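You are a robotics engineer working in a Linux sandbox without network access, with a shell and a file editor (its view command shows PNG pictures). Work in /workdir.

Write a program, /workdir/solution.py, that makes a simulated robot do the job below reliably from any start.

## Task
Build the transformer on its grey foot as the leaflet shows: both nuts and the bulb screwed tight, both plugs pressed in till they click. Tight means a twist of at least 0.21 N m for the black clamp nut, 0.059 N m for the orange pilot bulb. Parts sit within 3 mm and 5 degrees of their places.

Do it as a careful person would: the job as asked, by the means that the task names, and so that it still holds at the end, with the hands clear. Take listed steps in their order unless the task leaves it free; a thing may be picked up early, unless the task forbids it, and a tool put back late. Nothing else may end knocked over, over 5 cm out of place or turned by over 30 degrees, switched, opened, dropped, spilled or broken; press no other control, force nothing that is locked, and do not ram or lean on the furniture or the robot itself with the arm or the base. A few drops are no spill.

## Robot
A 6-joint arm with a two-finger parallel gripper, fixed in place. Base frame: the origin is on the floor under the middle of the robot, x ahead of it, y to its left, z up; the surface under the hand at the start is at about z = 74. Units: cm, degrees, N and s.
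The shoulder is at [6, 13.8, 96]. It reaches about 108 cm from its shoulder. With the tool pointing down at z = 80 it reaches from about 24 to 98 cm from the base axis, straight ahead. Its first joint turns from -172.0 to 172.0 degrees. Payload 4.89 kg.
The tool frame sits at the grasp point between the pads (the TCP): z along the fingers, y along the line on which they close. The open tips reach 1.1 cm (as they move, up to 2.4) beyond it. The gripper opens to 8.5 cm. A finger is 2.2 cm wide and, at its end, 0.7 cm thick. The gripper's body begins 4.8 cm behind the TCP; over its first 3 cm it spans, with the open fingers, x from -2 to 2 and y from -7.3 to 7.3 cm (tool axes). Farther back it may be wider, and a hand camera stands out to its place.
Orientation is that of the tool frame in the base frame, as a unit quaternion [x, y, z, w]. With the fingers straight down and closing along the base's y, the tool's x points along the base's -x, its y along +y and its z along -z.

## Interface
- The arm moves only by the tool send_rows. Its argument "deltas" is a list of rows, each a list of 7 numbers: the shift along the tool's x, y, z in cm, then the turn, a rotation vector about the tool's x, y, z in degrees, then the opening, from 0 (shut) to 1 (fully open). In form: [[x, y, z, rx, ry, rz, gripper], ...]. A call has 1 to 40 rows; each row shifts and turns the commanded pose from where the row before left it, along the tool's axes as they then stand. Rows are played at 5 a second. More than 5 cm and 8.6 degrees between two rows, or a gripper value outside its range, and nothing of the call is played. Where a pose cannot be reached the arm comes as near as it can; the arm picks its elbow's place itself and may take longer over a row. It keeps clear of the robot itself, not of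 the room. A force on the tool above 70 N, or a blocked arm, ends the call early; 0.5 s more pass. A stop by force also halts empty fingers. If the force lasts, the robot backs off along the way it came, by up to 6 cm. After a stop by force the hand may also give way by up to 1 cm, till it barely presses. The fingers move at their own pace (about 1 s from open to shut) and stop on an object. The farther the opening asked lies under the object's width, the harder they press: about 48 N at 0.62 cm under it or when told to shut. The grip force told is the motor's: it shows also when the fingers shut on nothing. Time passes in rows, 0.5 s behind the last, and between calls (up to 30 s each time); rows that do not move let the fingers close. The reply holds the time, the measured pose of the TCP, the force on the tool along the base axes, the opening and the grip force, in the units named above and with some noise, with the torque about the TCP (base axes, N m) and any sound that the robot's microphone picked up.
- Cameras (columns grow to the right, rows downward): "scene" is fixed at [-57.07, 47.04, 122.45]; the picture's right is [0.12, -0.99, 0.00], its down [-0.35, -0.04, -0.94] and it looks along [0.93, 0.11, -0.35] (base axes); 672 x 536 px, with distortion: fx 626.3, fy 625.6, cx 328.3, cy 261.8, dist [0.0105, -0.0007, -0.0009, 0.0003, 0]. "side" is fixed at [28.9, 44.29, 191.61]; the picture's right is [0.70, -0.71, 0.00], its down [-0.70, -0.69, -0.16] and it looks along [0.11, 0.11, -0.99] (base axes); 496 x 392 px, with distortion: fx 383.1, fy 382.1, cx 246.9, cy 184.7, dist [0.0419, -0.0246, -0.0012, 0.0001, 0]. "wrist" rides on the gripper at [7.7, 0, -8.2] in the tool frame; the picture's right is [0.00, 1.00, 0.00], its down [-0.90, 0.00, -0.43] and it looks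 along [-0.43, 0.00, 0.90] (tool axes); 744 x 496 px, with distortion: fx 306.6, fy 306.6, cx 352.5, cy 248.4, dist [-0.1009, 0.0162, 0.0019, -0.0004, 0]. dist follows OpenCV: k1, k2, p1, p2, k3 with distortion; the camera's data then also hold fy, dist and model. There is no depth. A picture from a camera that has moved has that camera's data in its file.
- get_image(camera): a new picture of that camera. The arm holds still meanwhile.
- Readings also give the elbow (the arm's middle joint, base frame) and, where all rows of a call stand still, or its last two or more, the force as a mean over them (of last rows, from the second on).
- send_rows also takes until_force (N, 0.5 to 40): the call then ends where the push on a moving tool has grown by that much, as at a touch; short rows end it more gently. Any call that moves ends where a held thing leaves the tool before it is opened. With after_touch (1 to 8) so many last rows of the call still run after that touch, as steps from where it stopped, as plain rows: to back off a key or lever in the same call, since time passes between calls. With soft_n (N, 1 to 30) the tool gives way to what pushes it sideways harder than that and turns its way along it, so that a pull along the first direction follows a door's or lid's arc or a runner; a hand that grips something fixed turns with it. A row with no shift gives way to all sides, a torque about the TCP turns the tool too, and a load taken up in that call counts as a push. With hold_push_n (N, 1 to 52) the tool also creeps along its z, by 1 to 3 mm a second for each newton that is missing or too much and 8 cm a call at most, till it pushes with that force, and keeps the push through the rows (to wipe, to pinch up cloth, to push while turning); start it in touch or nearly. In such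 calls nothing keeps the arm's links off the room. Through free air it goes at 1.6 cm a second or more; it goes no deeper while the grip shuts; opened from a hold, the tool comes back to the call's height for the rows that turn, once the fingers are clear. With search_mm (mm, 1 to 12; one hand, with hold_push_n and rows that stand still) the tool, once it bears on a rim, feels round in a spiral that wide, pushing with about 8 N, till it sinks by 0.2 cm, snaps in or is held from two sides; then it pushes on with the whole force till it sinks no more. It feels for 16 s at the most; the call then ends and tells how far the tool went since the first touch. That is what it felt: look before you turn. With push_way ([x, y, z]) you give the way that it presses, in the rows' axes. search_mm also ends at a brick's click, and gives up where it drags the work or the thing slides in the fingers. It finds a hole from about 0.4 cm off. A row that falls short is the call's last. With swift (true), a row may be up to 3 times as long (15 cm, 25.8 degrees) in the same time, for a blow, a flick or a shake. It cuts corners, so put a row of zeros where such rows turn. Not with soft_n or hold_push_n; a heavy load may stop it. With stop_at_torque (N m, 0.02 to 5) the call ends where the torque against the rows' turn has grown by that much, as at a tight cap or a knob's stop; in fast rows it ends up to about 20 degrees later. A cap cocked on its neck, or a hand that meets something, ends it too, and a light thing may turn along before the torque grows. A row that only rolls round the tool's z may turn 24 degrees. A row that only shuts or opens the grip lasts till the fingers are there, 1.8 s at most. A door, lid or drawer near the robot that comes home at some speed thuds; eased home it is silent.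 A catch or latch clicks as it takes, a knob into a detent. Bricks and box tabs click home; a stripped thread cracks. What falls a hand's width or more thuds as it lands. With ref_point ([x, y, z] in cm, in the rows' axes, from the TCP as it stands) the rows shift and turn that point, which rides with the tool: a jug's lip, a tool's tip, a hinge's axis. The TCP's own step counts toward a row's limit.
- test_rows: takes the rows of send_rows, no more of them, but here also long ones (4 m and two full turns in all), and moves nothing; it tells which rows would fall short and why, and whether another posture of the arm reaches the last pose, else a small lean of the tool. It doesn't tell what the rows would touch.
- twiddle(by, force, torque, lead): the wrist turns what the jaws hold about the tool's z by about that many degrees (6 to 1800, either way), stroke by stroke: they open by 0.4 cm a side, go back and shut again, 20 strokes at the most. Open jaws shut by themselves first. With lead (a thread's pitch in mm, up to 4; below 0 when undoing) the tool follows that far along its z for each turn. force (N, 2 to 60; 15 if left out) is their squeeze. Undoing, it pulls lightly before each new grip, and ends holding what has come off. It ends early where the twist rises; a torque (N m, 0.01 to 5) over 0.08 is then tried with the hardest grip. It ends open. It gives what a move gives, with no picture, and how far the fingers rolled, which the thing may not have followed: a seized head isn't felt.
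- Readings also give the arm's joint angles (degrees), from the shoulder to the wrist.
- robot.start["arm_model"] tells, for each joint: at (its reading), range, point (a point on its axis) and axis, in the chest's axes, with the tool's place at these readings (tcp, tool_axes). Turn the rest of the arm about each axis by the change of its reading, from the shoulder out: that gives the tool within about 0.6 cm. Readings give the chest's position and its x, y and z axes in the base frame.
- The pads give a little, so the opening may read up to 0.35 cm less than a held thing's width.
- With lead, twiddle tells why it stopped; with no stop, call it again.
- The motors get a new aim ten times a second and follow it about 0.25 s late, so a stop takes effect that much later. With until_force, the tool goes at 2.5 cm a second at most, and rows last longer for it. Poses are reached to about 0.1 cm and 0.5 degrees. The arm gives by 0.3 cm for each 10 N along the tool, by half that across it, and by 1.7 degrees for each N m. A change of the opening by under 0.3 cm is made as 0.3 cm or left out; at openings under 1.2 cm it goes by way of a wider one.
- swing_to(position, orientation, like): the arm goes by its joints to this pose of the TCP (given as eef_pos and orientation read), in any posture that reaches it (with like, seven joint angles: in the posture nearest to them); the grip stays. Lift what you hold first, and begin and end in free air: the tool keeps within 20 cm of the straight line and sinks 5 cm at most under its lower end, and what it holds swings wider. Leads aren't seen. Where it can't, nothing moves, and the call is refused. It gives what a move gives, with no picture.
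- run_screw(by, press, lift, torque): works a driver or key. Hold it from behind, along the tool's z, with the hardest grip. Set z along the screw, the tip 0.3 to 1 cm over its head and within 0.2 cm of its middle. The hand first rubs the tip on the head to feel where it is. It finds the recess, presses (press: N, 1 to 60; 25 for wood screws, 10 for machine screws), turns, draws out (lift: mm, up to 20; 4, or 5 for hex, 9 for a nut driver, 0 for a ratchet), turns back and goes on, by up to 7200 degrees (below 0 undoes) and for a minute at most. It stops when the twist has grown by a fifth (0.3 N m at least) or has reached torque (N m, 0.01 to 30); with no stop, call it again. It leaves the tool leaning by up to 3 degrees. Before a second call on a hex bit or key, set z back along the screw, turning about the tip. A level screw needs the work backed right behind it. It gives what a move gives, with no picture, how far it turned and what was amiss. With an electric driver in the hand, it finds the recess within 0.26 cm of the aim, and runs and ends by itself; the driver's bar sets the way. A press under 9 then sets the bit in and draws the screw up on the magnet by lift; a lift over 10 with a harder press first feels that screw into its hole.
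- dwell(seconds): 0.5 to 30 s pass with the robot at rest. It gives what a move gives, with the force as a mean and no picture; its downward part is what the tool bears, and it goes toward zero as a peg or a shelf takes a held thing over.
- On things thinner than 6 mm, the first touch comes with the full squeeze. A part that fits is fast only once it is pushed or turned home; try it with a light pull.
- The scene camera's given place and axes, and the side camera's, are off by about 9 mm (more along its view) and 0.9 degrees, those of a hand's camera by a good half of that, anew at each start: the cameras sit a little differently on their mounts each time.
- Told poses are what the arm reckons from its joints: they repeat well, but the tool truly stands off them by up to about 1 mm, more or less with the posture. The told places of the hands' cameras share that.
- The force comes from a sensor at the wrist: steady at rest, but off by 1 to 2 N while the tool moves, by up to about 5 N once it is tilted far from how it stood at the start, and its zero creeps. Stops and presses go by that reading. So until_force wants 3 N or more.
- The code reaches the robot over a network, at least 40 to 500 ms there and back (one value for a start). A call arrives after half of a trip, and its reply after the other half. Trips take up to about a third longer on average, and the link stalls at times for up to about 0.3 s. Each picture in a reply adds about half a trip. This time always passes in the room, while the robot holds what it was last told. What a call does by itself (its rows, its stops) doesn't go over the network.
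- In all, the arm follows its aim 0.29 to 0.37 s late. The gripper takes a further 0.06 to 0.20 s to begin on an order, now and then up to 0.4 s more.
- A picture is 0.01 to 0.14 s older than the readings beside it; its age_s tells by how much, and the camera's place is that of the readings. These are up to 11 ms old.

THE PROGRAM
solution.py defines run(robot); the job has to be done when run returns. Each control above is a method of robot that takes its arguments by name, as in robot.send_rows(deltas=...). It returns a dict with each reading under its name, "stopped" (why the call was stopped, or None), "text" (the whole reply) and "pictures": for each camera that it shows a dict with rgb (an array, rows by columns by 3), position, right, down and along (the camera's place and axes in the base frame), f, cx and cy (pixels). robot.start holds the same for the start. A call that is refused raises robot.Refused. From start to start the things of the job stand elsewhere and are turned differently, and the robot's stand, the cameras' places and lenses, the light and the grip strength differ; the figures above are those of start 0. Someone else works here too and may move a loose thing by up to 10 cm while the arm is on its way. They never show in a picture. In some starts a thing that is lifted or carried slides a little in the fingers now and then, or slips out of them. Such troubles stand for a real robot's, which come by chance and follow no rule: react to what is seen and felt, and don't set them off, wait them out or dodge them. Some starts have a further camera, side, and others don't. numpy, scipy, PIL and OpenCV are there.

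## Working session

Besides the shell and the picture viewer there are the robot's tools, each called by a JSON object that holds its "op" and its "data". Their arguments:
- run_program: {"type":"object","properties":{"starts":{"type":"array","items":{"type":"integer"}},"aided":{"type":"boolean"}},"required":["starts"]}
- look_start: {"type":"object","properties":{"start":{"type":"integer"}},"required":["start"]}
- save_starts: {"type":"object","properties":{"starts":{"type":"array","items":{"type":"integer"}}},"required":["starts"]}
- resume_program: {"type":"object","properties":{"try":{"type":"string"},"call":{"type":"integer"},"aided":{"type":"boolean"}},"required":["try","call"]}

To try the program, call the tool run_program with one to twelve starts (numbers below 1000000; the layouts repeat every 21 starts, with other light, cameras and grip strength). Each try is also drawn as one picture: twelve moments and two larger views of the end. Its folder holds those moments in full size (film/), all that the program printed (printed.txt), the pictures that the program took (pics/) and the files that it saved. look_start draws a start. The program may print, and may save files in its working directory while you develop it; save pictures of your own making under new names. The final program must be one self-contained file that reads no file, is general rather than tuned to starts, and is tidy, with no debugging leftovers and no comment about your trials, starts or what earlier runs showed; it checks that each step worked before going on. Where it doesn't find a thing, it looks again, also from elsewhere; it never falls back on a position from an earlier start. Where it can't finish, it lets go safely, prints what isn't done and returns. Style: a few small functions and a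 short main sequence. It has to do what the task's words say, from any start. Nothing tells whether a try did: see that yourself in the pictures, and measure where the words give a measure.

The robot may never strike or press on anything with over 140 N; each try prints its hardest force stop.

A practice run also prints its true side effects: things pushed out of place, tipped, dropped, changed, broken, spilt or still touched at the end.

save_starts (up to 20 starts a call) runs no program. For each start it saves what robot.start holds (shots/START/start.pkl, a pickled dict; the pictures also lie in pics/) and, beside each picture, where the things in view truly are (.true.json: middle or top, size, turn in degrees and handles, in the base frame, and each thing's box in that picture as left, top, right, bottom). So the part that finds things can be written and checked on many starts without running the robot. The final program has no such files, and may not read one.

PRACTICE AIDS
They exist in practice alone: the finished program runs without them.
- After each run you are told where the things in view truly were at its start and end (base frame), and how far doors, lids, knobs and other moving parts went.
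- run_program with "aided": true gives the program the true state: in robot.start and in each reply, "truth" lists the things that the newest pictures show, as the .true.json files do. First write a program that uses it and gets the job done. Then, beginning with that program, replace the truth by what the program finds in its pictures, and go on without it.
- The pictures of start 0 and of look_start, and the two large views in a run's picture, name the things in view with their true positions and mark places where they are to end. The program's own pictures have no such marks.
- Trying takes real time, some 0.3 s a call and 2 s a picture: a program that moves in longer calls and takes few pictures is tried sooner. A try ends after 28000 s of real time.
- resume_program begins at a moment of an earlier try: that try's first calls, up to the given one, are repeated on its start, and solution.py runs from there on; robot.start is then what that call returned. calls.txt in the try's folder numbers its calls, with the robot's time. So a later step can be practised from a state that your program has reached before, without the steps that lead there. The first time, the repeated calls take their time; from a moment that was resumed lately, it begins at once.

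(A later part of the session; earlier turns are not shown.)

```bash
cd /workdir && cat src/h_cell.py
```

```text
from g_find import *

# ---------------------------------------------------------------- moving and looking

CLEAREST = ["blue coil", "red coil", "plug", "bulb", "saddle", "nut", "bar", "holder", "core", "yoke"]


def covers(base, point):
    """Whether a point lies over the foot or a board."""
    return (np.abs(apply(inv(base.pose), point)[:2]) < base.shape.half[:2]).all()


def patch(spot, reach, step=0.5):
    """A grid on the bench around a spot."""
    return plane(pose((*spot[:2], BENCH)), *[np.arange(-reach, reach, step)] * 2)


def lies_on(things, skin):
    """Whether points on a part's skin touch some of the things without lying inside them."""
    distances = np.min([t.shape.distance(apply(inv(t.pose), skin)) for t in things], axis=0)
    return distances.min() < 0.5 and np.mean(distances < -0.3) < 0.1


def raised(thing):
    """Whether a thing is held up by a seat or a stand."""
    return thing.pose is not None and (apply(thing.pose, thing.shape.corners)[:, 2].min() > BENCH + 1.6
                                       or bool(thing.stands) and slant(thing.pose[:3, 2]) < 17)


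class Cell:
    """The robot and what it knows of the things around it."""

    def __init__(self, robot):
        self.arm = Arm(robot)
        self.foot, self.parts = make_kit()
        self.leaflet, self.boards = Thing("leaflet", ROOM), make_boards()
        self.fix = np.eye(4)        # how the hand's camera is off its told place
        self.held = None
        self.gripped = self.in_hand = None      # its pose in the tool's axes: as it looks in pictures, and as it is taken to be
        self.felt = np.zeros(3)                 # what a touch has added to that

    def things(self, *skip):
        return [t for t in (self.foot, *self.parts, *self.boards) if t.pose is not None and t not in (self.held, *skip)]

    def obstacles(self, *skip):
        """Shapes with their poses, the room's first."""
        return [(t.shape, t.pose) for t in (self.leaflet, *self.things(*skip)) if t.pose is not None]

    def points(self, opening=None):
        """The points that ride with the tool."""
        hand = hand_points(round(self.arm.width if opening is None else opening, 1))
        return np.vstack([hand, load_points(self.held, inv(self.in_hand))]) if self.held else hand

    def way_to(self, goal, opening=None):
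        tallest = max([2 * p.shape.half[2] for p in self.parts if not p.built and p is not self.held], default=0)
        return route(self.arm.pose, goal, self.points(opening), self.obstacles(), BENCH + 1.5 + tallest)

    def travel(self, goal):
        way = self.way_to(goal)
        if way is None:
            raise Trouble("no free way")
        self.arm.go(*way, rest=2)

    def look(self):
        picture = self.arm.picture()
        return View(picture, self.arm.pose, self.arm.width, self.fix)

    def look_at(self, point, distance, earlier=(), target=None):
        """Takes a picture of a point, from another side than the earlier views."""
        point = np.r_[point[:2], max(point[2], BENCH + 0.5)]
        for farther, blockers in (*((farther, self.obstacles(target)) for farther in (0, 7, 16)), (7, ())):
            tools = viewpoints(point, distance + farther, self.arm.pose, earlier)
            for tool in tools[room_for(tools, self.points(), self.obstacles()) > 1.5][:25]:
                way = not hidden(point + UP, tool, blockers) and self.way_to(tool)
                if way:
                    self.arm.go(*way, rest=2)
                    return self.look()
        raise Trouble("no place to look from")

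    def ground(self):
        return plane(self.leaflet.pose, range(-50, 60, 2), range(-54, 6, 2)).reshape(-1, 3)

    def clues(self, views, *skip):
        """What the views show besides the known things."""
        known = self.obstacles(*skip, *self.boards)
        return [Clues(view, self.ground(), known) for view in views], known

    def spot_furniture(self, views, ahead):
        """Places the boards, the leaflet behind them and the foot between them."""
        ground = np.array([apply(ahead, r * heading(b)) for r in range(45, 76, 2) for b in range(-45, 46, 2)])
        known = []

        def spot(thing, grid, least):
            merit, T = find(thing, [Clues(view, ground, known) for view in views], grid, known)
            if merit < least:
                raise Trouble(f"the {thing.name} is not to be seen")
            known.append((thing.shape, T))
            return pose((*T[:2, 3], BENCH)) @ turn(z=bearing(T[:3, 0]))

        planks = [spot(board, plane(ahead, range(25, 110), range(-70, 70)), 0.25) for board in self.boards]
        left, right = sorted(planks, key=lambda T: -(inv(ahead) @ T)[1, 3])
        yaw = bearing(right[:3, 3] - left[:3, 3])
        between = pose((left[:3, 3] + right[:3, 3]) / 2) @ turn(z=yaw)
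        for board, T in zip(self.boards, (left, right)):
            board.pose = T @ turn(z=180 * (T[:3, 0] @ between[:3, 0] < 0))
        self.leaflet.pose = find_leaflet([Clues(view, ground, ()) for view in views], between @ shift(y=27), 1)
        known.append((Body([PROP]), self.leaflet.pose))
        self.foot.pose = spot(self.foot, plane(between, range(-25, 26), range(-25, 20)), 0.2)

    def find_furniture(self):
        """Finds the leaflet, the foot and the boards roughly; gives the views."""
        ahead = pose((*SHOULDER[:2], BENCH)) @ turn(z=work_bearing(self.arm.robot.start["pictures"]["scene"]))
        views = []
        for sides in ((28, 0, -28), (-45, -14, 14, 45)):
            for side in sides:
                self.travel(ahead @ turn(z=side) @ shift(52, 0, 30) @ turn(y=160))
                views.append(self.look())
            try:
                self.spot_furniture(views, ahead)
                return views
            except Trouble:
                if len(views) > 3:
                    raise

    def measure_furniture(self, views):
        """Measures them closely; the foot also shows how the camera sits on the hand. Adds to the views."""
        close = []
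        for distances in ((30, 30, 30, 22, 22), (36, 26, 26)):
            for distance in distances:
                close.append(self.look_at(self.foot.pose[:3, 3] + 4 * UP, distance, close[-3:], self.foot))
            self.foot.pose, share, fix = calibrate(self.foot, self.clues(close, self.foot)[0])
            self.fix = self.fix @ fix
            for view in views:
                view.pose = view.pose @ fix
            if share > 0.55:
                break
        else:
            raise Trouble("the views of the foot do not agree")
        views += close
        for step in (1, 0.25):
            self.leaflet.pose = find_leaflet([Clues(view, self.ground(), ()) for view in views], self.leaflet.pose, step)
        for board in self.boards:
            board.pose = best_fit(board.shape, around(board.pose, 1.5), views, (2, 2, 0.03, 0.1, 0.1, 3),
                                  self.obstacles(board)[1:], reaches=(8, 5, 3, 2))[0]

    def seek(self, thing, views, grid, count):
        """Looks for a loose part beside the known things, or else on top of what is built; gives how sure it is, and the pose."""
        clues, known = self.clues(views, thing)
        found = find(thing, clues, grid, known, count)
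        if found[0] < 0.3:
            built = [t for t in self.things(thing) if t.built]
            clues = self.clues(views, thing, *(t for t in built if t.shape is not thing.shape))[0]
            for ledge in LEDGES:
                merit, T = find(thing, clues, patch(self.foot.middle, 12) + ledge * UP, known, count)
                print("   ledge", thing.name, ledge, round(merit, 2), T is not None and (apply(inv(self.foot.pose) @ T, thing.shape.middle), lies_on(built, apply(T, thing.shape.skin))))  # dbg
                if merit > max(found[0], 0.6) and lies_on(built, apply(T, thing.shape.skin)):
                    found = merit, T
        return found

    def survey(self, views=()):
        """Looks over the whole bench for the loose parts."""
        views, wanted = list(views), [p for p in self.parts if not (p.built or raised(p))]
        for x, y in ((-15, -45), (-45, -45), (-42, -15), (-15, -15), (15, -15), (42, -15), (45, -45), (15, -45)):
            try:
                views.append(self.look_at(apply(self.leaflet.pose, (x, y, 9)), 27, target=self.foot))
            except Trouble as trouble:
                print(f"No view of one place: {trouble}.")
        grid = plane(self.leaflet.pose, np.arange(-62, 63, 0.7), np.arange(-58, 10, 0.7))
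        for thing in wanted:
            thing.pose = None
        for thing in sorted(wanted, key=lambda t: CLEAREST.index(t.name)):
            merit, T = self.seek(thing, views, grid, 4)
            thing.pose = T if merit > 0.25 else None

    def close_ups(self, thing, farther=0, earlier=()):
        views = list(earlier)
        for _ in range(2):
            views.append(self.look_at(thing.middle, 17 + thing.shape.radius + farther, views, thing))
        return views[-2:]

    def refit(self, thing, views, spread=(0.3, 0.3, 0.3, 5, 5, 5)):
        """Corrects a thing's pose a little; gives the share of its edges that show there."""
        if thing.name == "bulb" and slant(thing.pose[:3, 2]) < 17:      # little but its glass shows, which tells no tilt
            x, y, z = apply(thing.pose, GLASS * UP) - GLASS * UP
            parked = z < BENCH + 1.5
            thing.pose = shift(x, y, BENCH + thing.stands[0][2, 3] if parked else z) @ turn(z=bearing(thing.pose[:3, 0]))
            spread = np.minimum(spread, (1, 1, 0.001 if parked else 1, 0.01, 0.01, 0.01))
        thing.pose, share, _ = fit(thing.shape, thing.pose, views, spread, self.obstacles(thing)[1:], (4, 3, 2, 1.5))
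        return share

    def glimpse(self, bulb, view, least=0.25):
        """The pose of the bulb by one view alone, taken to lie flat on a board or on the bench; None if it does not show so."""
        clues, known = self.clues([view], bulb)
        merit, T = find(bulb, clues, patch(bulb.middle, 8), known, 1)
        print("   glimpse", round(merit, 2))  # dbg
        if merit < least or slant(T[:3, 2]) < 45:
            return None
        sight, radius = apply(T, bulb.shape.middle) - view.eye, bulb.shape.half[0]
        high, low = (view.eye + sight * (BENCH + floor + radius - view.eye[2]) / sight[2] - radius * UP for floor in (0.9, 0))
        T = resting(bulb, X, high if any(covers(board, high) for board in self.boards) else low, bearing(-T[:3, 2]))
        return fit(bulb.shape, T, [view], (0.3, 0.3, 0.01, 0.01, 0.01, 5), self.obstacles(bulb)[1:])[0]

    def watch(self, bulb, view, lead):
        """Tells by a second view from the same place whether the bulb moves; if so, takes it to be where it is so many seconds on."""
        since, first = self.arm.reading["clock"], self.glimpse(bulb, view)
        if first is not None:
            seconds = self.arm.call("dwell", seconds=3)["clock"] - since
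            second = self.glimpse(bulb, self.look())
        way = np.zeros(3) if first is None or second is None else (second - first)[:3] @ (*bulb.shape.middle, 1) * (1, 1, 0)
        print("watch", first is not None and (round(seconds, 1), apply(first, bulb.shape.middle)), way)  # dbg
        bulb.moving = np.linalg.norm(way) > 0.15
        if bulb.moving:
            bulb.pose = moved(second, way * lead / seconds)
        return bulb.moving

    def locate(self, thing):
        """Finds a loose part anew from two sides, close up, and again if it has moved; gives the views."""
        misses, vain = 0, []
        for _ in range(8):
            if thing.pose is None or misses == 3:
                self.survey()
            if thing.pose is None:      # on the transformer only close views tell it from the shadows
                thing.pose = resting(thing, thing.rests[0], self.foot.pose[:3, 3], 0)
            spot, views = thing.middle, self.close_ups(thing, 9 * (misses == 1), vain[-4:])
            if raised(thing) and self.refit(thing, views) > 0.6:
                return views
            merit, T = self.seek(thing, views, patch(spot, 16), 2)
            print("locate", thing.name, round(merit, 2), T is not None and apply(T, thing.shape.middle) - spot)  # dbg
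            if merit < 0.3:
                misses, vain, thing.pose = misses + 1, vain + views, resting(thing, thing.rests[0], np.r_[spot[:2], BENCH], 0)
                continue
            thing.pose, sunk = T, apply(T, thing.shape.corners)[:, 2].min() < BENCH - 0.35
            if thing.name == "bulb" and self.watch(thing, views[-1], 20):
                return views
            if not sunk and np.linalg.norm(thing.middle - spot) < 3:
                self.refit(thing, views)
                return views
        thing.pose = None
        raise Trouble(f"the {thing.name} is not to be found")

    def follow(self, base):
        """Checks whether the foot or the board with the stands has been moved, with all that it carries."""
        before, views = base.pose, []
        for _ in range(4):
            views.append(self.look_at(base.middle, 28, views, base))
        riders = {part: inv(before) @ part.pose for part in (base, *self.parts) if part is base or raised(part) and covers(base, part.middle)}

        def put(T):
            for thing, seat in riders.items():
                thing.pose = T @ seat

        def fitted(T):
            put(T)
            return fit(base.shape, T, views, (0.5, 0.5, 0.02, 0.02, 0.02, 2), self.obstacles(base)[1:])[:2]

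        T, share = fitted(before)
        print("follow", base.name, round(share, 2), np.array(gap(before, T)))  # dbg
        if share < 0.55:
            clues, known = self.clues(views, *riders)
            rough = find(base, clues, patch(base.middle, 14, 1), known, yaws=bearing(before[:3, 0]) + np.array([-50, 50]))[1]
            starts = [before] if rough is None else [before, pose((*rough[:2, 3], before[2, 3])) @ turn(z=bearing(rough[:3, 0]))]
            T, share = max((fitted(guess) for start in starts for guess in around(start, 0.8)), key=lambda found: found[1])
            print("follow wide", round(share, 2), np.array(gap(before, T)))  # dbg
        put(T if share > 0.45 and np.dot(gap(before, T), (1, 0.1)) > 0.2 else before)
```

```bash
cd /workdir && cat src/i_job.py
```

```text
from h_cell import *

# ---------------------------------------------------------------- the steps of the job

STILL = [[0] * 6]
LOOSE = 0.8     # how much wider than a thing the fingers open to let it go


@dataclass
class Plan:
    grasp: Grasp
    start: np.ndarray
    goal: np.ndarray
    base: Thing             # what the thing is set into; None for the bare bench
    way: list               # to the start


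def choose(cell, thing, target):
    """The best plan that the arm can carry out: straight into the target, or else to where the thing can be gripped anew."""
    obstacles, board = cell.obstacles(thing), cell.boards[1]
    seats = [target.pose @ thing.seat] if target is thing.base else []
    stands = [board.pose @ T for T in thing.stands if not raised(thing)]
    spot = free_spot(obstacles, cell.leaflet.pose, thing.pose[:3, 3], thing.failures)
    for base, choices in ((target, plans(thing, [thing.pose], seats, thing.lean, obstacles)),
                          (board, plans(thing, [thing.pose], stands, MOST_LEAN, obstacles)),
                          (None, detours(thing, spot, seats + stands, obstacles)), (None, fetches(thing, spot, obstacles))):
        for grasp, start, goal in itertools.islice(choices, 10):
            way = cell.way_to(start @ grasp.pose @ shift(z=-APPROACH), grasp.opening)
            if way:
                return Plan(grasp, start, goal, base, way)
    thing.missed = ()
    raise Trouble(f"there is no way to take the {thing.name}")


def aim_ahead(cell, bulb, view, plan):
    """Moves the plan to where the moving bulb will be when the fingers get there; tells whether it holds there."""
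    if not cell.watch(bulb, view, 6) or bulb.pose[:3, 2] @ plan.start[:3, 2] < 0.97:
        return False
    bulb.pose = moved(plan.start, bulb.middle - apply(plan.start, bulb.shape.middle))
    print("take rolling", np.array(gap(plan.start, bulb.pose)), "lean", slant(-(plan.start @ plan.grasp.pose)[:3, 2]).round(), plan.grasp.opening, plan.base and plan.base.name)  # dbg
    return room_for(np.array([bulb.pose @ plan.grasp.pose]), hand_points(plan.grasp.opening), cell.obstacles(bulb))[0] > -0.2


def sight_lean(cell, bulb, views):
    """The bulb may lean in its stand: its foot is in the hole, wherever its glass shows."""
    board = cell.boards[1]
    T, share = best_fit(board.shape, [board.pose], views, (0.3, 0.3, 0.01, 0.05, 0.05, 1), cell.obstacles(board)[1:])
    hole = (T @ bulb.stands[0])[:3, 3]
    print("   lean", bulb.pose[:3, 3] - hole, round(share, 2))  # dbg
    if share > 0.45 and 0.2 < np.linalg.norm(bulb.pose[:3, 3] - hole) < 0.6:
        bulb.pose = pose(hole) @ turn(*np.degrees(np.cross(UP, bulb.pose[:3, 3] - hole)) / GLASS) @ pose(axes=bulb.pose[:3, :3])


def approach(cell, thing, views, plan):
    """Brings the open hand before a thing; tells whether the thing still shows there."""
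    cell.arm.set_fingers(plan.grasp.opening)
    cell.arm.go(*plan.way, rest=2)
    thing.pose, view = plan.start, cell.look()
    if thing.moving:
        return aim_ahead(cell, thing, view, plan)
    share = cell.refit(thing, [*views, view]), cell.refit(thing, [view], np.full(6, 1e-3))
    g = plan.grasp; print("take", thing.name, "shift", np.array(gap(plan.start, thing.pose)), np.array(share), "lean", slant(-(plan.start @ g.pose)[:3, 2]).round(), "grasp", g.pose[:3, 3], g.pose[:3, 1], g.pose[:3, 2], round(g.opening, 1), plan.base and plan.base.name)  # dbg
    if thing.name == "bulb" and raised(thing):
        sight_lean(cell, thing, [*views, view])
    return share[1] > 0.45 * share[0]


def grip(cell, thing, grasp):
    """Grips the thing before the hand."""
    arm, tool = cell.arm, settled(thing) @ grasp.pose
    tool = tool @ turn(y=turn_between(tool, arm.pose)[1])
    thing.missed += (tool[:3, 3],)
    arm.go(tool @ shift(z=-3), rest=2)
    arm.move(tool, until_force=8, rest=2)
    if gap(arm.pose, tool)[0] > 0.3:
        raise Trouble(f"the hand does not get at the {thing.name}")
    off = inv(settled(thing) @ grasp.pose) @ arm.pose
    arm.set_fingers(max(grasp.width - thing.squeeze, 0))
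    if not arm.grips() or abs(arm.width - grasp.width + 0.1) > 0.35:
        raise Trouble(f"the fingers missed the {thing.name}")
    cell.held, cell.felt, thing.missed, thing.moving = thing, np.zeros(3), (), False
    cell.gripped = cell.in_hand = inv(grasp.pose @ shift(off[0, 3], 0, off[2, 3]) @ turn(y=turn_between(np.eye(4), off)[1]))


def caught(cell):
    """Whether a light pull shows that the held thing is fast in its seat. A harder one would pull the rest apart."""
    arm, thing, start = cell.arm, cell.held, cell.arm.pose
    if not thing.rise or gap(start @ cell.in_hand, nominal(thing))[0] > 2:
        return False
    for _ in range(20):
        arm.go(moved(arm.pose, 0.06 * UP), rest=2)
        pull = arm.idle_force - arm.reading["ft_force"][2]
        if pull > 2 or gap(arm.pose, start)[0] > 0.4:
            break
    print("   pull", round(pull, 1), _)  # dbg
    return pull > 2


def lift(cell):
    arm, thing = cell.arm, cell.held
    if not arm.move(moved(arm.pose, UP * (2.5 + thing.entry * raised(thing))), pace=0.3, until_force=16):
        cell.held = None
        raise Trouble(f"the {thing.name} does not come along")


def sight_held(cell, view):
    """Measures how the held thing sits in the fingers; tells whether it seems to have slid."""
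    thing, tool, blockers, slid = cell.held, view.tool, cell.obstacles()[1:], False
    T, share = best_fit(thing.shape, [tool @ cell.gripped], [view], (0.02, 0.02, 0.02, 0.2, 0.3, 0.2), blockers, tool[:3, :3])
    if share < 0.65:
        middle, spread = shift(*apply(cell.gripped, thing.shape.middle)), (0.1, 0.02, 0.1, 0.2, 1.5, 0.2)
        slides = [shift(x, 0, z) @ turn(y=angle) for x in (0, -0.5, 0.5) for z in (0, -0.4, 0.5, 1) for angle in (0, -20, -8, 8, 20)]
        if thing.entry < 1:     # nothing guides it into its seat, and it shows too little to tell more than how far it has sunk
            slides, spread = [shift(z=z) for z in np.arange(0, 1.2, 0.2)], (0.005, 0.02, 0.1, 0.2, 0.05, 0.2)
        wide = best_fit(thing.shape, [tool @ middle @ slide @ inv(middle) @ cell.gripped for slide in slides], [view], spread, blockers, tool[:3, :3])
        print("   slid?", round(share, 2), round(wide[1], 2))  # dbg
        if wide[1] > share + 0.15:
            (T, share), slid = wide, True
            cell.gripped, cell.felt = inv(tool) @ T, np.zeros(3)
    print("   held", (inv(tool) @ T)[:3, 3] + cell.felt - cell.in_hand[:3, 3], turn_between(np.eye(4), inv(tool) @ T @ inv(cell.in_hand)), round(share, 2))  # dbg
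    if share < 0.35 or not cell.arm.grips():
        raise Trouble(f"the {thing.name} has slipped in the fingers")
    cell.in_hand = moved(inv(tool) @ T, cell.felt)
    return slid


def feel_held(cell, rim):
    """One view hardly tells how far along the line of sight the held thing is; a touch on the rim beside its seat does."""
    arm, thing = cell.arm, cell.held
    tools = np.array([rim @ shift(y=-0.6), rim @ shift(y=0.6)])
    tool = tools[room_for(tools, hand_points(round(arm.width, 1)), cell.obstacles()).argmax()]
    arm.go(moved(tool, 1.3 * UP), pace=0.3, rest=2)
    if arm.move(moved(tool, -UP), pace=0.025, until_force=4, rest=0) or not arm.grips():
        raise Trouble(f"the {thing.name} does not touch where it should")
    sight, up = unit(apply(cell.in_hand, thing.shape.middle) - MOUNT[:3, 3]), arm.pose[2, :3]
    way = 16 * (sight @ up) * sight + up
    step = way / (way @ up) * (tool[2, 3] - arm.pose[2, 3])
    print("   felt", step)  # dbg
    cell.felt, cell.in_hand = cell.felt + step, moved(cell.in_hand, step)
    arm.go(moved(arm.pose, 0.8 * UP), pace=0.3, rest=0)


def sight_base(cell, base, view):
    """Measures where the thing under the held one stands: a board slides easily, and a coil turns a little round its leg."""
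    blockers, spread = cell.obstacles(base)[1:] + [(cell.held.shape, view.tool @ cell.in_hand)], (0.02, 0.02, 0.01, 0.05, 0.05, 0.5)
    B, share = best_fit(base.shape, [base.pose], [view], spread, blockers)
    if share < 0.6:
        if base in cell.boards:
            wide = best_fit(base.shape, around(base.pose, 1), [view], (1, 1, 0.01, 0.05, 0.05, 2), blockers, reaches=(14, 9, 6, 4, 3, 2, 1.5))
        else:
            wide = best_fit(base.shape, [base.pose @ turn(z=angle) for angle in (0, -2, 2, -4, 4)], [view], spread, blockers)
        B, share = wide if wide[1] > share + 0.1 else (B, share)
    print("      base", B[:3, 3] - base.pose[:3, 3], turn_between(base.pose, B), round(share, 2))  # dbg
    base.pose = B


def push_down(arm, rows, force=12, **options):
    arm.play(rows, hold_push_n=force, push_way=(-arm.pose[2, :3]).tolist(), **options)


def insert(cell, thing, plan):
    """Sets the held thing into its seat or stand, feeling for the opening where it meets a rim."""
    arm, base = cell.arm, plan.base
    on_base, rise = inv(base.pose) @ plan.goal, thing.rise * (base is thing.base)

    def tool(height):
        return moved(base.pose @ on_base, height * UP) @ inv(cell.in_hand)

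    def height():
        return (arm.pose @ cell.in_hand)[2, 3] - (base.pose @ on_base)[2, 3] - rise

    cell.travel(tool(thing.entry + 2))
    for attempt in range(3):
        for above in (0.8, 0.4):
            view = cell.look()
            slid = sight_held(cell, view)
            if base is not cell.foot:       # the foot is known better than one view tells
                sight_base(cell, base, view)
            if room_for(np.array([tool(rise), tool(thing.entry)]), hand_points(plan.grasp.width + LOOSE), cell.obstacles()).min() < -0.6:
                raise Trouble(f"the {thing.name} sits awry in the fingers")
            if slid and thing.entry > 1 or thing.name == "bulb" and above > 0.5:
                feel_held(cell, tool(thing.entry))
            arm.go(tool(thing.entry + above), pace=0.3, rest=2)
        if arm.move(tool(rise - 0.7), pace=0.05, until_force=7, rest=0) or not arm.grips():
            raise Trouble(f"the {thing.name} does not meet the {base.name}")
        print("down to", height().round(2))  # dbg
        if height() > 0.2 and thing.entry > 1:
            push_down(arm, STILL * 3, search_mm=3 + attempt)
            print("searched to", height().round(2))  # dbg
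        if 0.25 < height() < thing.entry - rise - 0.2:
            tip = apply(inv(arm.pose), apply(base.pose @ on_base, (0, 0, 0)) + UP * (height() + rise + thing.shape.corners[:, 2].min()))
            push_down(arm, [[0, 0, 0, 0, way, 0] for way in [1] * 4 + [-1] * 8 + [1] * 4], ref_point=tip.tolist())
            print("rocked to", height().round(2))  # dbg
        if -0.4 - rise < height() < 0.3 or thing.torque and caught(cell):
            return
        arm.go(moved(arm.pose, UP * (thing.entry + 2 + attempt - rise - height())), pace=0.2, rest=2)
    raise Trouble(f"the {thing.name} does not go in")


def let_go(cell, opening):
    arm = cell.arm
    if cell.held:
        cell.held.pose, cell.held = arm.pose @ cell.in_hand, None
    arm.set_fingers(opening)
    arm.move(arm.pose @ shift(z=-APPROACH), pace=0.4, rest=2)


def put_down(cell, goal):
    """Lays the held thing on the bench, where it first comes to rest between the loosened fingers."""
    arm, tool, width = cell.arm, goal @ inv(cell.in_hand), cell.arm.width
    cell.travel(moved(tool, 2.5 * UP))
    arm.move(moved(tool, -UP), pace=0.08, until_force=5, rest=0)
    arm.set_fingers(width + 0.3)
    arm.call("dwell", seconds=4)
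    let_go(cell, width + LOOSE)


def place(cell, thing, target):
    """Brings a loose part into its seat or stand, gripping it anew on the way where it has to."""
    doubted = np.eye(4)
    for _ in range(8):
        views = cell.locate(thing)
        plan = choose(cell, thing, target)
        if not approach(cell, thing, views, plan) and gap(doubted, plan.start)[0] > 0.5:
            doubted = plan.start
            continue
        grip(cell, thing, plan.grasp)
        if caught(cell):
            return let_go(cell, plan.grasp.width + LOOSE)
        lift(cell)
        if plan.base:
            insert(cell, thing, plan)
            let_go(cell, plan.grasp.width + LOOSE)
        else:
            put_down(cell, plan.goal)
        if plan.base is target:
            return
    raise Trouble(f"the {thing.name} can't be gripped so that it goes in")


def stand_over(cell, thing, tips, opening, rolls=(0, 90, 180, 270)):
    """Brings the upright hand over a thing's axis; gives the tool's pose with the finger tips at that height on it."""
    arm, top = cell.arm, apply(thing.pose, (0, 0, tips)) + UP * (1.1 + 0.94 * finger_drop(opening))
    tools = np.array([pose(top) @ turn(z=bearing(thing.pose[:3, 0]) + roll) @ turn(y=180) for roll in rolls])
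    tools = tools[np.argsort(np.abs(joints_for(tools)[:, 5]) / 180 - room_for(tools, hand_points(opening), cell.obstacles(thing)).clip(-9, 0.5) * 4)]
    arm.set_fingers(opening)
    cell.travel(tools[0] @ shift(z=-4))
    cell.look()
    arm.go(tools[0] @ shift(z=-2), rest=2)
    return tools[0]


def press(cell, plug):
    """Presses a plug with the shut finger tips, ever harder, till it clicks. The arm's give turns depth into force."""
    arm, tool = cell.arm, stand_over(cell, plug, plug.shape.corners[:, 2].max(), 0)
    arm.move(tool @ shift(z=0.5), pace=0.1, until_force=5, rest=0)
    touch = arm.pose
    for depth in (1.5, 1.9, 2.3):
        arm.move(touch @ shift(z=depth), touch, pace=0.04)
        if "snap" in str(arm.reading.get("heard")):
            break
    arm.go(touch @ shift(z=-APPROACH), pace=0.4, rest=2)


def tighten(arm, thing, width):
    """Turns on in small steps until the wrist measures well over the twist asked for; gives the twist."""
    arm.set_fingers(arm.width)
    zero, twist = arm.reading["torque"][2], 0
    arm.set_fingers(max(width - 1.5 * thing.squeeze, 0))
    for _ in range(24):
        if twist > 1.35 * thing.torque + 0.015 or not arm.play([[0, 0, 0, 0, 0, 1.5], *STILL]):
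            break
        twist = max(twist, arm.reading["torque"][2] - zero)
    print("   twist", round(twist, 3), _)  # dbg
    return twist


def screw(cell, thing):
    """Turns a nut or the bulb down until it is tight."""
    arm, width = cell.arm, thing.grips[0][2]
    arm.go(stand_over(cell, thing, thing.pinch, width + 1.2), until_force=8, rest=2)
    for _ in range(6):
        if arm.call("twiddle", by=1080, force=20, torque=1.35 * thing.torque, lead=1.2)["stopped"]:
            break
    twist = tighten(arm, thing, width)
    let_go(cell, width + 1.2)
    if twist < 1.2 * thing.torque:
        raise Trouble(f"the {thing.name} did not come tight")


def nominal(thing):
    """Where a part belongs on the foot."""
    return nominal(thing.base) @ thing.seat if thing.base else thing.pose


def astray(thing):
    return thing.middle - apply(nominal(thing), thing.shape.middle)


def sits(cell, thing, rise):
    """Whether two views show the thing in its seat, at most so much above it."""
    if thing.pose is None or np.linalg.norm(astray(thing)) > 2:
        return False
    seat, views = nominal(thing), [cell.look()]
    views.append(cell.look_at(apply(seat, thing.shape.middle), 17 + thing.shape.radius, views, thing))
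    guesses, fits = [thing.pose, *(moved(thing.pose, height * UP - astray(thing)) for height in {0, thing.rise})], []
    for thing.pose in guesses:
        fits.append((cell.refit(thing, views, (0.2, 0.2, 0.2, 2, 2, 3)), thing.pose))
    print("   fits", [round(f[0], 2) for f in fits])  # dbg
    share, thing.pose = max(fits, key=lambda found: found[0])
    thing.pose = min((thing.pose @ twin for twin in thing.twins), key=lambda T: gap(T, seat)[1])
    off, angle = astray(thing), slant(thing.pose[:3, 2]) / 2 if thing.torque else gap(thing.pose, seat)[1]
    print("sits", thing.name, off @ seat[:3, :3], turn_between(seat, thing.pose), round(share, 2))  # dbg
    least = 0.7 if thing.rise and not thing.torque else 0.58      # a plug that lies across its socket matches in part
    return share > least and np.hypot(*off[:2]) < thing.play + 0.02 * thing.failures and off[2] < rise + 0.22 and angle < 4.3 + 4 * rise


def straighten(cell, thing):
    """Shuts the fingers on a part just where it belongs. That shifts it there, along with a coil that has play round its leg."""
    (middle, closing, width), link = thing.grips[0], thing
    while link.base.base:
        link.pose, link = nominal(link), link.base
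    tool = stand_over(cell, thing, middle[2] - 0.2, width + 1.4, (90, 270) if closing[0] else (0, 180))
    cell.arm.go(tool, until_force=8, rest=2)
    cell.arm.set_fingers(width - 0.3)
    let_go(cell, width + LOOSE)


def mount(cell, thing):
    """One step of the leaflet."""
    if not sits(cell, thing, thing.rise):
        place(cell, thing, thing.base)
        if not sits(cell, thing, thing.rise):
            raise Trouble(f"the {thing.name} does not sit in its place")
    if thing.rise:
        (screw if thing.torque else press)(cell, thing)
        if not sits(cell, thing, 0):
            raise Trouble(f"the {thing.name} is not home")
    if (thing.stands or thing.entry < 1) and abs(astray(thing) @ thing.pose[:3, :3] @ thing.grips[0][1]) > 0.15:
        straighten(cell, thing)
        if not sits(cell, thing, 0):
            raise Trouble(f"the {thing.name} is not home")
    thing.built = True


def draw_back(cell, rise):
    """Lifts the hand out of a tight place, and then on to where it has more room."""
    arm = cell.arm
    arm.move(moved(arm.pose, rise * UP), pace=0.2, until_force=25)
    inward = bearing(SHOULDER - arm.pose[:3, 3])
    tools = np.array([moved(arm.pose, up * UP + pull * heading(inward + way))
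                      for up in (0, 4) for pull in (0, 4) for way in (0, -60, 60)])
    arm.move(tools[room_for(tools, cell.points(), cell.obstacles()).argmax()], pace=0.2, until_force=10)


def set_aside(cell):
    """Lays the held thing on a bare place, however it sits in the fingers."""
    arm, thing, obstacles = cell.arm, cell.held, cell.obstacles()
    draw_back(cell, thing.entry + 2)
    grasp, spot = Grasp(inv(cell.in_hand), round(arm.width, 1), 0, 0), free_spot(obstacles, cell.leaflet.pose, arm.pose[:3, 3])
    places = np.array([resting(thing, up, spot, yaw) @ twin for up in thing.rests for yaw in range(0, 360, 30) for twin in thing.twins])
    for _, i in holds(grasp, places, MOST_LEAN):
        if room_for(places[[i]] @ grasp.pose, hand_points(grasp.width), obstacles)[0] > 0:
            return put_down(cell, places[i])
    tool = pose(spot + 12 * UP) @ turn(z=bearing(spot - SHOULDER)) @ turn(y=180)
    put_down(cell, moved(tool, UP * (BENCH - lowest(tool[None], cell.points())[0])) @ cell.in_hand)


def recover(cell):
    """Empties the hand and draws it back after a step has failed."""
    arm, thing = cell.arm, cell.held
    if thing and arm.grips():
        try:
            return set_aside(cell)
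        except Trouble:
            arm.move(moved(arm.pose, UP * (BENCH - arm.pose[2, 3])), pace=0.1, until_force=6, rest=0)
    if thing and not arm.grips():
        cell.held, thing.pose = None, resting(thing, thing.rests[0], np.r_[arm.pose[:2, 3], BENCH], 0)
    let_go(cell, min(arm.width + 1.2 * arm.grips(), OPEN))
    draw_back(cell, 1)


def far_out(point):
    return np.hypot(*(point - SHOULDER)[:2])


def leaning(point, way=10, lean=45):
    """The tool pose at a point with the fingers leaning away from the robot."""
    return pose(point) @ turn(z=bearing(point - SHOULDER) + way) @ turn(y=-lean) @ turn(x=180)


def reach_out(cell, bulb):
    """The tool pose that brings the finger tips well around a bulb at the end of the arm's reach, leaning no more than that takes."""
    tip, outward = shift(1.1, 0, -1.1 - 0.94 * finger_drop(1.8)), heading(bearing(bulb.middle - SHOULDER))
    for beyond in np.arange(0.4, -1.3, -0.15):
        tools = np.array([leaning(bulb.middle - 0.75 * UP + beyond * outward, way, lean) @ tip
                          for lean in (45, 48, 51, 54) for way in (10, 0, -10, 20, -20)])
        free = np.all([room_for(tools @ shift(z=-back), hand_points(width), cell.obstacles(bulb)) >= -0.5
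                       for back, width in ((0, 1.8), (0, 6), (APPROACH, 6))], axis=0)
        if free.any():
            print("   reach", far_out(bulb.middle).round(1), bulb.middle, beyond.round(2), divmod(int(free.argmax()), 5))  # dbg
            return tools[free.argmax()]
    raise Trouble("the bulb is out of reach")


def fetch_far_bulb(cell, bulb, views):
    """Brings the bulb nearer at once if it lies at the end of the arm's reach, as it may roll on."""
    arm, clues = cell.arm, cell.clues(views, bulb)[0]
    bearings = bearing(cell.leaflet.pose[:3, 3] - SHOULDER) + np.arange(-60, 60, 0.4)
    rim = np.array([[r * heading(b) + (*SHOULDER[:2], BENCH) for b in bearings] for r in np.arange(96, 110, 0.7)])
    rating, bulb.pose = max((search(bulb, clues, spot, (0, 360), False) for spot in likely_spots(bulb, clues, rim, 3)),
                            key=lambda found: found[0], default=(0, None))
    print("far bulb", round(rating, 2), bulb.pose is not None and (bulb.middle, far_out(bulb.middle)))  # dbg
    if rating < 0.15 or far_out(bulb.middle) < 97:
        return
    arm.opening = 6
    cell.travel(leaning(np.r_[bulb.middle[:2], BENCH + 9]) @ shift(z=-7))
    for back, options in ((3, {}), (0, {"until_force": 8})):
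        bulb.pose = cell.glimpse(bulb, cell.look(), 0.5)
        if bulb.pose is None or far_out(bulb.middle) < 100:
            return
        tool = reach_out(cell, bulb)
        arm.move(tool @ shift(z=-back), **options)
    arm.set_fingers(1.8 - bulb.squeeze)
    if not arm.grips():
        raise Trouble("the fingers missed the bulb")
    cell.held, cell.in_hand = bulb, inv(tool) @ bulb.pose
    lift(cell)
    put_down(cell, leaning(tool[:3, 3] - 9 * heading(bearing(tool[:3, 3] - SHOULDER)), lean=30) @ cell.in_hand)


def tried(cell, step, *arguments):
    """Takes a step and tells whether it has worked; if not, the hand is emptied and drawn back."""
    try:
        step(cell, *arguments)
        return True
    except Trouble as trouble:
        print(f"! Trouble: {trouble}.")
        recover(cell)
        return False


def look_round(cell):
    """Finds all things."""
    views = cell.find_furniture()
    tried(cell, fetch_far_bulb, cell.parts[-1], views)
    cell.arm.opening = OPEN
    cell.measure_furniture(views)
    cell.parts[-1].pose = None
    cell.survey(views)


def park(cell, bulb):
    """Stands the bulb in its stand, where it can't roll away."""
    if not raised(bulb):
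        place(cell, bulb, cell.boards[1])
    cell.locate(bulb)
    if not raised(bulb):
        raise Trouble("the bulb is not in its stand")


def look_anew(cell, thing):
    """After a failure, looks at what may have changed."""
    if thing.failures:
        cell.follow(cell.foot)
        if thing.stands:
            cell.follow(cell.boards[1])
    if thing.failures in (2, 4):
        cell.survey()


def persist(cell, step, thing, tries=6):
    """Tries a step until it has worked; tells whether it has."""
    for thing.failures in range(tries):
        if tried(cell, look_anew, thing) and tried(cell, step, thing):
            return True
    return False


def run(robot):
    cell = Cell(robot)
    home = cell.arm.pose
    try:
        look_round(cell)
        persist(cell, park, cell.parts[-1], tries=3)
        all(persist(cell, mount, thing) for thing in cell.parts)
        with suppress(Trouble):
            cell.travel(home)
    except Exception as error:
        print(f"Stopped: {error}.")
        with suppress(Trouble):
            recover(cell)
    missing = [part.name for part in cell.parts if not part.built]
    print(f"Not mounted: {', '.join(missing)}." if missing else "The transformer is built.")
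```

```bash
cd /workdir && cat src/e_arm.py && sed -n 1,200p src/c_parts.py
```

```text
from d_fit import *

# ---------------------------------------------------------------- the arm

SHOULDER = np.array([6.0, 0.0, 96.0])
UPPER_ARM, FOREARM, WRIST = 42.5, 39.2, (13.35, 10.0, 24.2)
LOWEST, HIGHEST = np.array([[-100, -90, 1, -60, 15, -168], [118, 105, 156, 265, 165, 168]])
BALLS = np.array([7.5] * 2 + [4.8] * 19)
OPEN, BENT = 8.52, 11.0      # the full opening, and the least bend that plans leave in the elbow


def upright_plane(q1):
    """Directions along and across the plane in which the arm works."""
    c, s, o = np.cos(q1), np.sin(q1), np.zeros_like(q1)
    return np.concatenate([c, s, o], -1), np.concatenate([-s, c, o], -1)


def joints_for(tools):
    """Joint angles for tool poses; the elbow reads 0 where the arm is too short."""
    x, z, wrist = tools[..., :3, 0], tools[..., :3, 2], tools[..., :3, 3] - WRIST[2] * tools[..., :3, 2] - SHOULDER
    east, north = wrist[..., :1], wrist[..., 1:2]
    q1 = np.arctan2(north, east) - np.arcsin(np.minimum(WRIST[0] / np.hypot(east, north), 1))
    ahead, across = upright_plane(q1)
    link = unit(np.cross(z, across))
    far, high = (dot(wrist - WRIST[1] * link, axis) for axis in (ahead, UP))
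    q3 = np.arccos(np.clip((far ** 2 + high ** 2 - UPPER_ARM ** 2 - FOREARM ** 2) / (2 * UPPER_ARM * FOREARM), -1, 1))
    q2 = np.arctan2(far, high) - np.arctan2(FOREARM * np.sin(q3), UPPER_ARM + FOREARM * np.cos(q3))
    q4 = q2 + q3 + np.arctan2(dot(link, UP), dot(link, ahead))
    q6 = np.arctan2(dot(x, np.cross(link, z)), -dot(x, link))
    return np.degrees(np.concatenate([q1, q2, q3, q4, np.arccos(np.clip(dot(z, across), -1, 1)), q6], -1))


def posture(joints):
    """Tool poses for rows of joint angles, and the middles of balls that cover the arm."""
    q1, q2, q3, q4, q5, q6 = np.radians(joints).T[..., None]
    ahead, across = upright_plane(q1)
    elbow = SHOULDER + UPPER_ARM * (np.sin(q2) * ahead + np.cos(q2) * UP)
    end = elbow + FOREARM * (np.sin(q2 + q3) * ahead + np.cos(q2 + q3) * UP)
    link = np.cos(q4 - q2 - q3) * ahead + np.sin(q4 - q2 - q3) * UP
    wrist = end + WRIST[0] * across + WRIST[1] * link
    z = np.cos(q5) * across + np.sin(q5) * np.cross(across, link)
    x = np.sin(q6) * np.cross(link, z) - np.cos(q6) * link
    tools = np.tile(np.eye(4), (len(x), 1, 1))
    tools[:, :3] = np.stack([x, np.cross(z, x), z, wrist + WRIST[2] * z], -1)
    balls = [elbow + 13 * across, elbow, *(elbow + (end - elbow) * share for share in np.linspace(0.1, 1, 10)),
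             *(end + step * across for step in (-2, 3, 7, 11)), *(wrist - step * link for step in (11, 7, 3, -1)), wrist - 2 * z]
    return tools, np.stack(balls, 1)


def allowed(joints):
    """Within the joints' ranges and clear of the robot's own mast."""
    return ((joints > LOWEST) & (joints < HIGHEST)).all(-1) & (joints[..., 1] > -5 - 0.27 * (102 - joints[..., 0]))


def sweep(a, b):
    """Joint angles in small steps from a to b."""
    return np.linspace(a, b, 2 + int(np.max(np.abs(b - a) / (2, 2, 3, 4, 4, 8))))


class Arm:
    def __init__(self, robot):
        self.robot, self.reading, self.opening = robot, robot.start, OPEN
        self.error, self.mounts, self.idle_force = np.eye(4), [], 0

    @property
    def told(self):
        return pose(self.reading["eef_pos"], Rotation.from_quat(self.reading["orientation"]).as_matrix())

    @property
    def pose(self):
        return self.told @ self.error

    def picture(self):
        """A picture of the hand's camera. From here on the tool's pose is reckoned so that it agrees with the camera's."""
        picture = self.robot.get_image(camera="wrist")["pictures"]["wrist"]
        self.mounts.append(inv(self.told) @ camera_pose(picture))
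        self.error = self.mounts[-1] @ inv(np.mean(self.mounts[:20], axis=0))
        self.idle_force = self.reading["ft_force"][2]       # pictures are taken in free air
        return picture

    @property
    def width(self):
        return self.reading["gripper_width"]

    def grips(self):
        return self.width > 1 and self.reading["grip_force"] > 5

    def call(self, control, **arguments):
        try:
            self.reading = getattr(self.robot, control)(**arguments)
        except self.robot.Refused as refusal:
            raise Trouble(f"the robot refused a call: {refusal}") from refusal
        return self.reading

    def rows(self, start, poses, pace=1.0):
        """Rows through the poses; at pace 1 they are as long as the robot takes them."""
        poses = [start, *poses]
        lengths = [np.max(np.divide(gap(a, b), (4.6 * pace, 8 * pace))) + 1e-6 for a, b in zip(poses, poses[1:])]
        marks = np.cumsum([0, *lengths])
        places = np.interp(np.linspace(0, marks[-1], int(marks[-1]) + 2), marks, range(len(poses)))
        path = [blend(poses[int(p)], poses[min(int(p) + 1, len(poses) - 1)], p % 1) for p in places]
        return [[*(inv(a) @ b)[:3, 3], *turn_between(a, b)] for a, b in zip(path, path[1:])]

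    def play(self, rows, **options):
        """Sends rows; tells whether all of them ran."""
        for i in range(0, len(rows), 40):
            deltas = [[*map(float, row), float(np.clip(self.opening / OPEN, 0, 1))] for row in rows[i:i + 40]]
            reading = self.call("send_rows", deltas=deltas, **options)
            if reading["stopped"] or any(key.startswith("out of reach") for key in reading):
                return False
        return True

    def move(self, *poses, pace=1.0, rest=1, **options):
        return self.play(self.rows(self.pose, poses, pace) + [[0] * 6] * rest, **options)

    def go(self, *poses, **options):
        if not self.move(*poses, **options):
            raise Trouble(f"the arm stopped on its way: {self.reading['stopped'] or 'out of reach'}")

    def set_fingers(self, opening):
        self.opening = opening
        self.play([[0] * 6] * 2)
from b_shapes import *

# ---------------------------------------------------------------- the kit

X, Y = np.eye(3)[:2]
POST, SLOT = 8.2, 1.0
GLASS = 2.2     # the middle of the bulb's glass, over its foot
LEDGES = 1.8, 5.6, 9.0, 11.6     # heights on the transformer at which a loose part may come to lie
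STANDS = (-7.5, -11.5), (0.5, -11.5), (7.5, -6)


@dataclass(eq=False)
class Thing:
    name: str
    shape: Shape
    twins: tuple = (np.eye(4),)     # turns that leave it looking the same
    rests: tuple = (UP,)            # its directions that may point up when it lies loose, the usual one first
    grips: tuple = ()               # (point, closing direction, width)
    base: "Thing" = None            # what it is built onto
    seat: np.ndarray = None         # its pose on the base
    entry: float = 0.0              # how far it slides down into the seat
    lean: float = 25.0              # how far the hand may lean at the seat
    play: float = 0.24              # how far beside its place it may show once it is seated
    rise: float = 0.0               # how far over its seat it stands before it is pressed or screwed home
    torque: float = 0.0             # N m at which it counts as tight
    pinch: float = 0.0              # the height on it of the finger tips that screw it
    squeeze: float = 9.0            # how far under its width the fingers are told to go
    stands: tuple = ()              # its poses in the wooden stands of the right board
    pose: np.ndarray = None
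    moving: bool = False
    built: bool = False
    failures: int = 0
    missed: tuple = ()              # places of the tool from which it could not be gripped

    @property
    def middle(self):
        return apply(self.pose, self.shape.middle)


def spins(count, flip=False):
    return tuple(turn(z=i * 360 / count) @ turn(x=x) for x in (0, 180)[:1 + flip] for i in range(count))


def foot_shape():
    walls = frame((-6, 6, -5.4, 3.6), (-4.53, 4.53, SLOT - 1.03, SLOT + 1.03), (1.8, 3.75))
    posts = [lathe(*profile, x=x, y=SLOT) for x in (-POST, POST)
             for profile in (((0.8, 1.8), (0.8, 12.2)), ((0.4, 12.2), (0.4, 14.48), (0.28, 14.6)))]
    return Shape([("grey", s) for s in (block(11, 6.5, (0, 1.8), 0.4), *walls)] + [("iron", s) for s in posts], step=0.4)


def core_shape():
    leg = np.vstack([block((2.5, 4.5), 1, (2, 7.6)), block((2.66, 4.34), 0.84, (2, 7.8))])
    return Shape([("iron", s) for s in (block(4.5, 1, (0, 2)), leg, leg * (-1, 1, 1))], crease=35)


def coil_shape(colour):
    layers = (colour, 2.3, (0, 0.44)), ("copper", 2.19, (0.44, 4.76)), (colour, 2.3, (4.76, 5.2))
    solids = [(c, s) for c, half, z in layers for s in frame((-half, half) * 2, (-1.05, 1.05) * 2, z)]
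    return Shape(solids + [(colour, block(2.3, (-6.2, -2.3), (0, 1.8)))],
                 rims=[(ring(0.19, 1.8, x, -5, sides=10), UP) for x in (-0.95, 0.95)])


def plug_shape(colour, *more, rims=()):
    pins = [("steel", lathe((0.19, 0), (0.19, -1.1), (0.09, -1.4), x=x, sides=12)) for x in (-0.95, 0.95)]
    return Shape([(colour, block(1.8, 0.91, (0, 1.81), 0.17)), *pins, *more], rims, step=0.15)


def make_kit():
    """The foot and its parts in the order of the leaflet."""
    foot = Thing("foot", foot_shape(), built=True)
    core = Thing("core", core_shape(), spins(2), (UP, Y, X), [((3.5, 0, 6.6), Y, 2), ((3.5, 0, 6.2), X, 2), ((0, 0, 1), Y, 2)],
                 foot, shift(0, SLOT, 1.8), 1.95)
    blue, red = (Thing(colour + " coil", coil_shape(colour), rests=(UP, X, -X, -Y, -UP), base=core, seat=shift(x, 0, 2), entry=5.8,
                       grips=[((0, 0, 3.8), X, 4.6), ((0, 0, 3.8), Y, 4.6), ((0, 0, 1.4), X, 4.6)])
                 for colour, x in (("blue", -3.5), ("red", 3.5)))
    yoke = Thing("yoke", Shape([("iron", block(4.5, 1, 1))]), [t @ turn(x=x) for t in spins(2, True) for x in (0, 90)],
                 (UP, X), [((0, 0, 0), Y, 2)], core, shift(z=8.8))
    lips = [block(1.79, (1.07, 1.59), (0.05, 0.8)) * (1, side, 1) for side in (-1, 1)]
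    saddle = Thing("saddle", Shape([("black", s) for s in (block(1.79, 1.59, (0.8, 1.33)), *lips)], step=0.2), spins(2),
                   (UP, X, Y, -UP), [((0, 0, 0.7), Y, 3.2), ((0, 0, 0.7), X, 3.6)], yoke, shift(z=0.2), 0.8, squeeze=0.35)
    holes = [(ring(0.42, 0.5 * side, x), side * UP) for x in (-POST, POST) for side in (-1, 1)]
    bar = Thing("bar", Shape([("steel", block(9.7, 1.21, 0.5))], holes, step=0.3), spins(2, True), (UP, Y),
                [((0, 0, 0), Y, 2.4)], foot, shift(0, SLOT, 12.7), 2.4)
    knob = Shape([("black", lathe((1.5, -0.45), (1.5, 0.8), sides=12)), ("black", lathe((0.9, -0.8), (0.9, -0.45)))],
                 [(ring(0.41, 0.8 * side), side * UP) for side in (-1, 1)], step=0.2)
    nuts = [Thing("nut", knob, spins(12), (UP, X, -UP), [((0, 0, 0), Y, 2.9), ((0, 0, 0), heading(75), 3)],
                  foot, shift(x, SLOT, 14), 1.4, 40, 0.4, rise=0.76, torque=0.21, pinch=-0.45)
            for x in (-POST, POST)]
    socket = plug_shape("white", ("brass", lathe((0.8, 1.8), (0.8, 2.8))), rims=[(ring(0.5, 2.8), UP)])
    plug, holder = (Thing(name, shape, spins(2), (Y, X, -UP), [((0, 0, 0.9), X, 3.6), ((0, 0, 0.9), Y, 1.8)],
                          coil, shift(0, -5, 1.8), 1.4, 62, 0.5, rise=0.58, stands=[shift(*at, 2.5) for at in STANDS[:2]])
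                    for name, shape, coil in (("plug", plug_shape("yellow"), blue), ("holder", socket, red)))
    glass = lathe((0.48, 1.25), (0.905, 1.71), (0.905, 2.7), (0.67, 3.29), (0.27, 3.55))
    bulb = Thing("bulb", Shape([("steel", lathe((0.37, 0.02), (0.45, 0.14), (0.45, 1.25))), ("orange", glass)], step=0.15),
                 spins(24), (X,), [*(((0, 0, z), X, 1.8) for z in (GLASS, 2.6, 1.75)), ((0, 0, 1.775), UP, 3.55)],
                 holder, shift(z=1.8), 1.03, 62, 0.5, rise=0.5, torque=0.059, pinch=2.05, squeeze=0.28,
                 stands=[shift(*STANDS[2], 0.9)])
    return foot, [core, blue, red, yoke, saddle, bar, *nuts, plug, holder, bulb]


def make_boards():
    """The left and the right board with what is fixed on them."""
    plank = block(12.5, 16, (0, 0.9))
    rests = [block((x - 0.3, x + 0.3), (10, 14), (0.9, 1.7)) for x in (-5.4, 5.4)]
    stands = [block((x - w, x + w), (y - 1.1, y + 1.1), (0.9, top)) for (x, y), w, top in zip(STANDS, (2, 2, 1.1), (2.5, 2.5, 2))]
    holes = [ring(0.26, 2.5, x + side, y, sides=10) for x, y in STANDS[:2] for side in (-0.95, 0.95)] + [ring(0.5, 2, *STANDS[2])]
    return [Thing("board", Shape([("wood", s) for s in (plank, *rests)], step=0.6)),
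            Thing("board", Shape([("wood", s) for s in (plank, *stands)], [(hole, UP) for hole in holes], step=0.4))]
```

```bash
cd /workdir && head -c 9000 runs/049_start527693/calls.txt | cut -c1-110 | sed -n 1,110p
```

```text
1 2.5 s send_rows
2 2.8 s get_image
3 5.2 s send_rows
4 5.4 s get_image
5 7.8 s send_rows
6 8.0 s get_image
7 14.3 s send_rows
8 14.4 s get_image
9 17.2 s send_rows
10 17.4 s get_image
11 20.9 s send_rows
12 21.0 s get_image
13 24.6 s send_rows
14 24.7 s get_image
15 28.5 s send_rows
16 28.6 s get_image
17 33.6 s send_rows
18 33.8 s get_image
19 36.4 s send_rows
20 36.5 s get_image
21 39.0 s send_rows
22 39.1 s get_image
23 41.8 s send_rows
24 41.9 s get_image
25 44.5 s send_rows
26 44.7 s get_image
27 47.2 s send_rows
28 47.3 s get_image
29 49.8 s send_rows
30 49.9 s get_image
31 52.8 s send_rows
32 52.9 s get_image
33 84.1 s send_rows
34 84.3 s get_image
35 87.0 s send_rows
36 87.1 s get_image
37 91.7 s dwell
38 91.8 s get_image
39 112.0 s send_rows
40 115.8 s send_rows
41 115.9 s get_image
42 117.3 s send_rows
43 119.7 s send_rows
44 121.3 s send_rows
45 122.4 s send_rows
46 124.2 s send_rows
47 125.6 s send_rows
48 126.8 s send_rows
49 130.8 s send_rows
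50 131.0 s get_image
51 133.9 s send_rows
52 134.0 s get_image
53 136.8 s send_rows
54 136.9 s get_image
55 139.2 s send_rows
56 139.3 s get_image
57 141.9 s send_rows
58 142.0 s get_image
59 144.6 s send_rows
60 144.7 s get_image
61 147.6 s send_rows
62 147.7 s get_image
63 150.6 s send_rows
64 150.9 s get_image
65 154.7 s send_rows
66 154.8 s get_image
67 159.3 s send_rows
68 159.4 s get_image
69 163.9 s dwell
70 164.1 s get_image
71 195.3 s send_rows
72 197.1 s send_rows
73 198.5 s send_rows
74 201.0 s send_rows
75 205.1 s send_rows
76 205.2 s get_image
77 207.7 s send_rows
78 207.8 s get_image
79 210.8 s send_rows
80 210.9 s get_image
81 213.8 s send_rows
82 213.9 s get_image
83 217.0 s send_rows
84 217.1 s get_image
85 220.0 s send_rows
86 220.1 s get_image
87 224.7 s send_rows
88 224.8 s get_image
89 227.3 s send_rows
90 227.4 s get_image
91 231.4 s send_rows
92 231.6 s get_image
93 234.5 s send_rows
94 234.6 s get_image
95 237.1 s send_rows
96 237.2 s get_image
97 239.9 s send_rows
98 240.0 s get_image
99 242.7 s send_rows
100 242.8 s get_image
101 245.4 s send_rows
102 245.5 s get_image
103 248.2 s send_rows
104 248.3 s get_image
105 251.1 s send_rows
106 251.2 s get_image
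107 272.5 s send_rows
108 272.6 s get_image
109 275.4 s send_rows
110 275.5 s get_image
```

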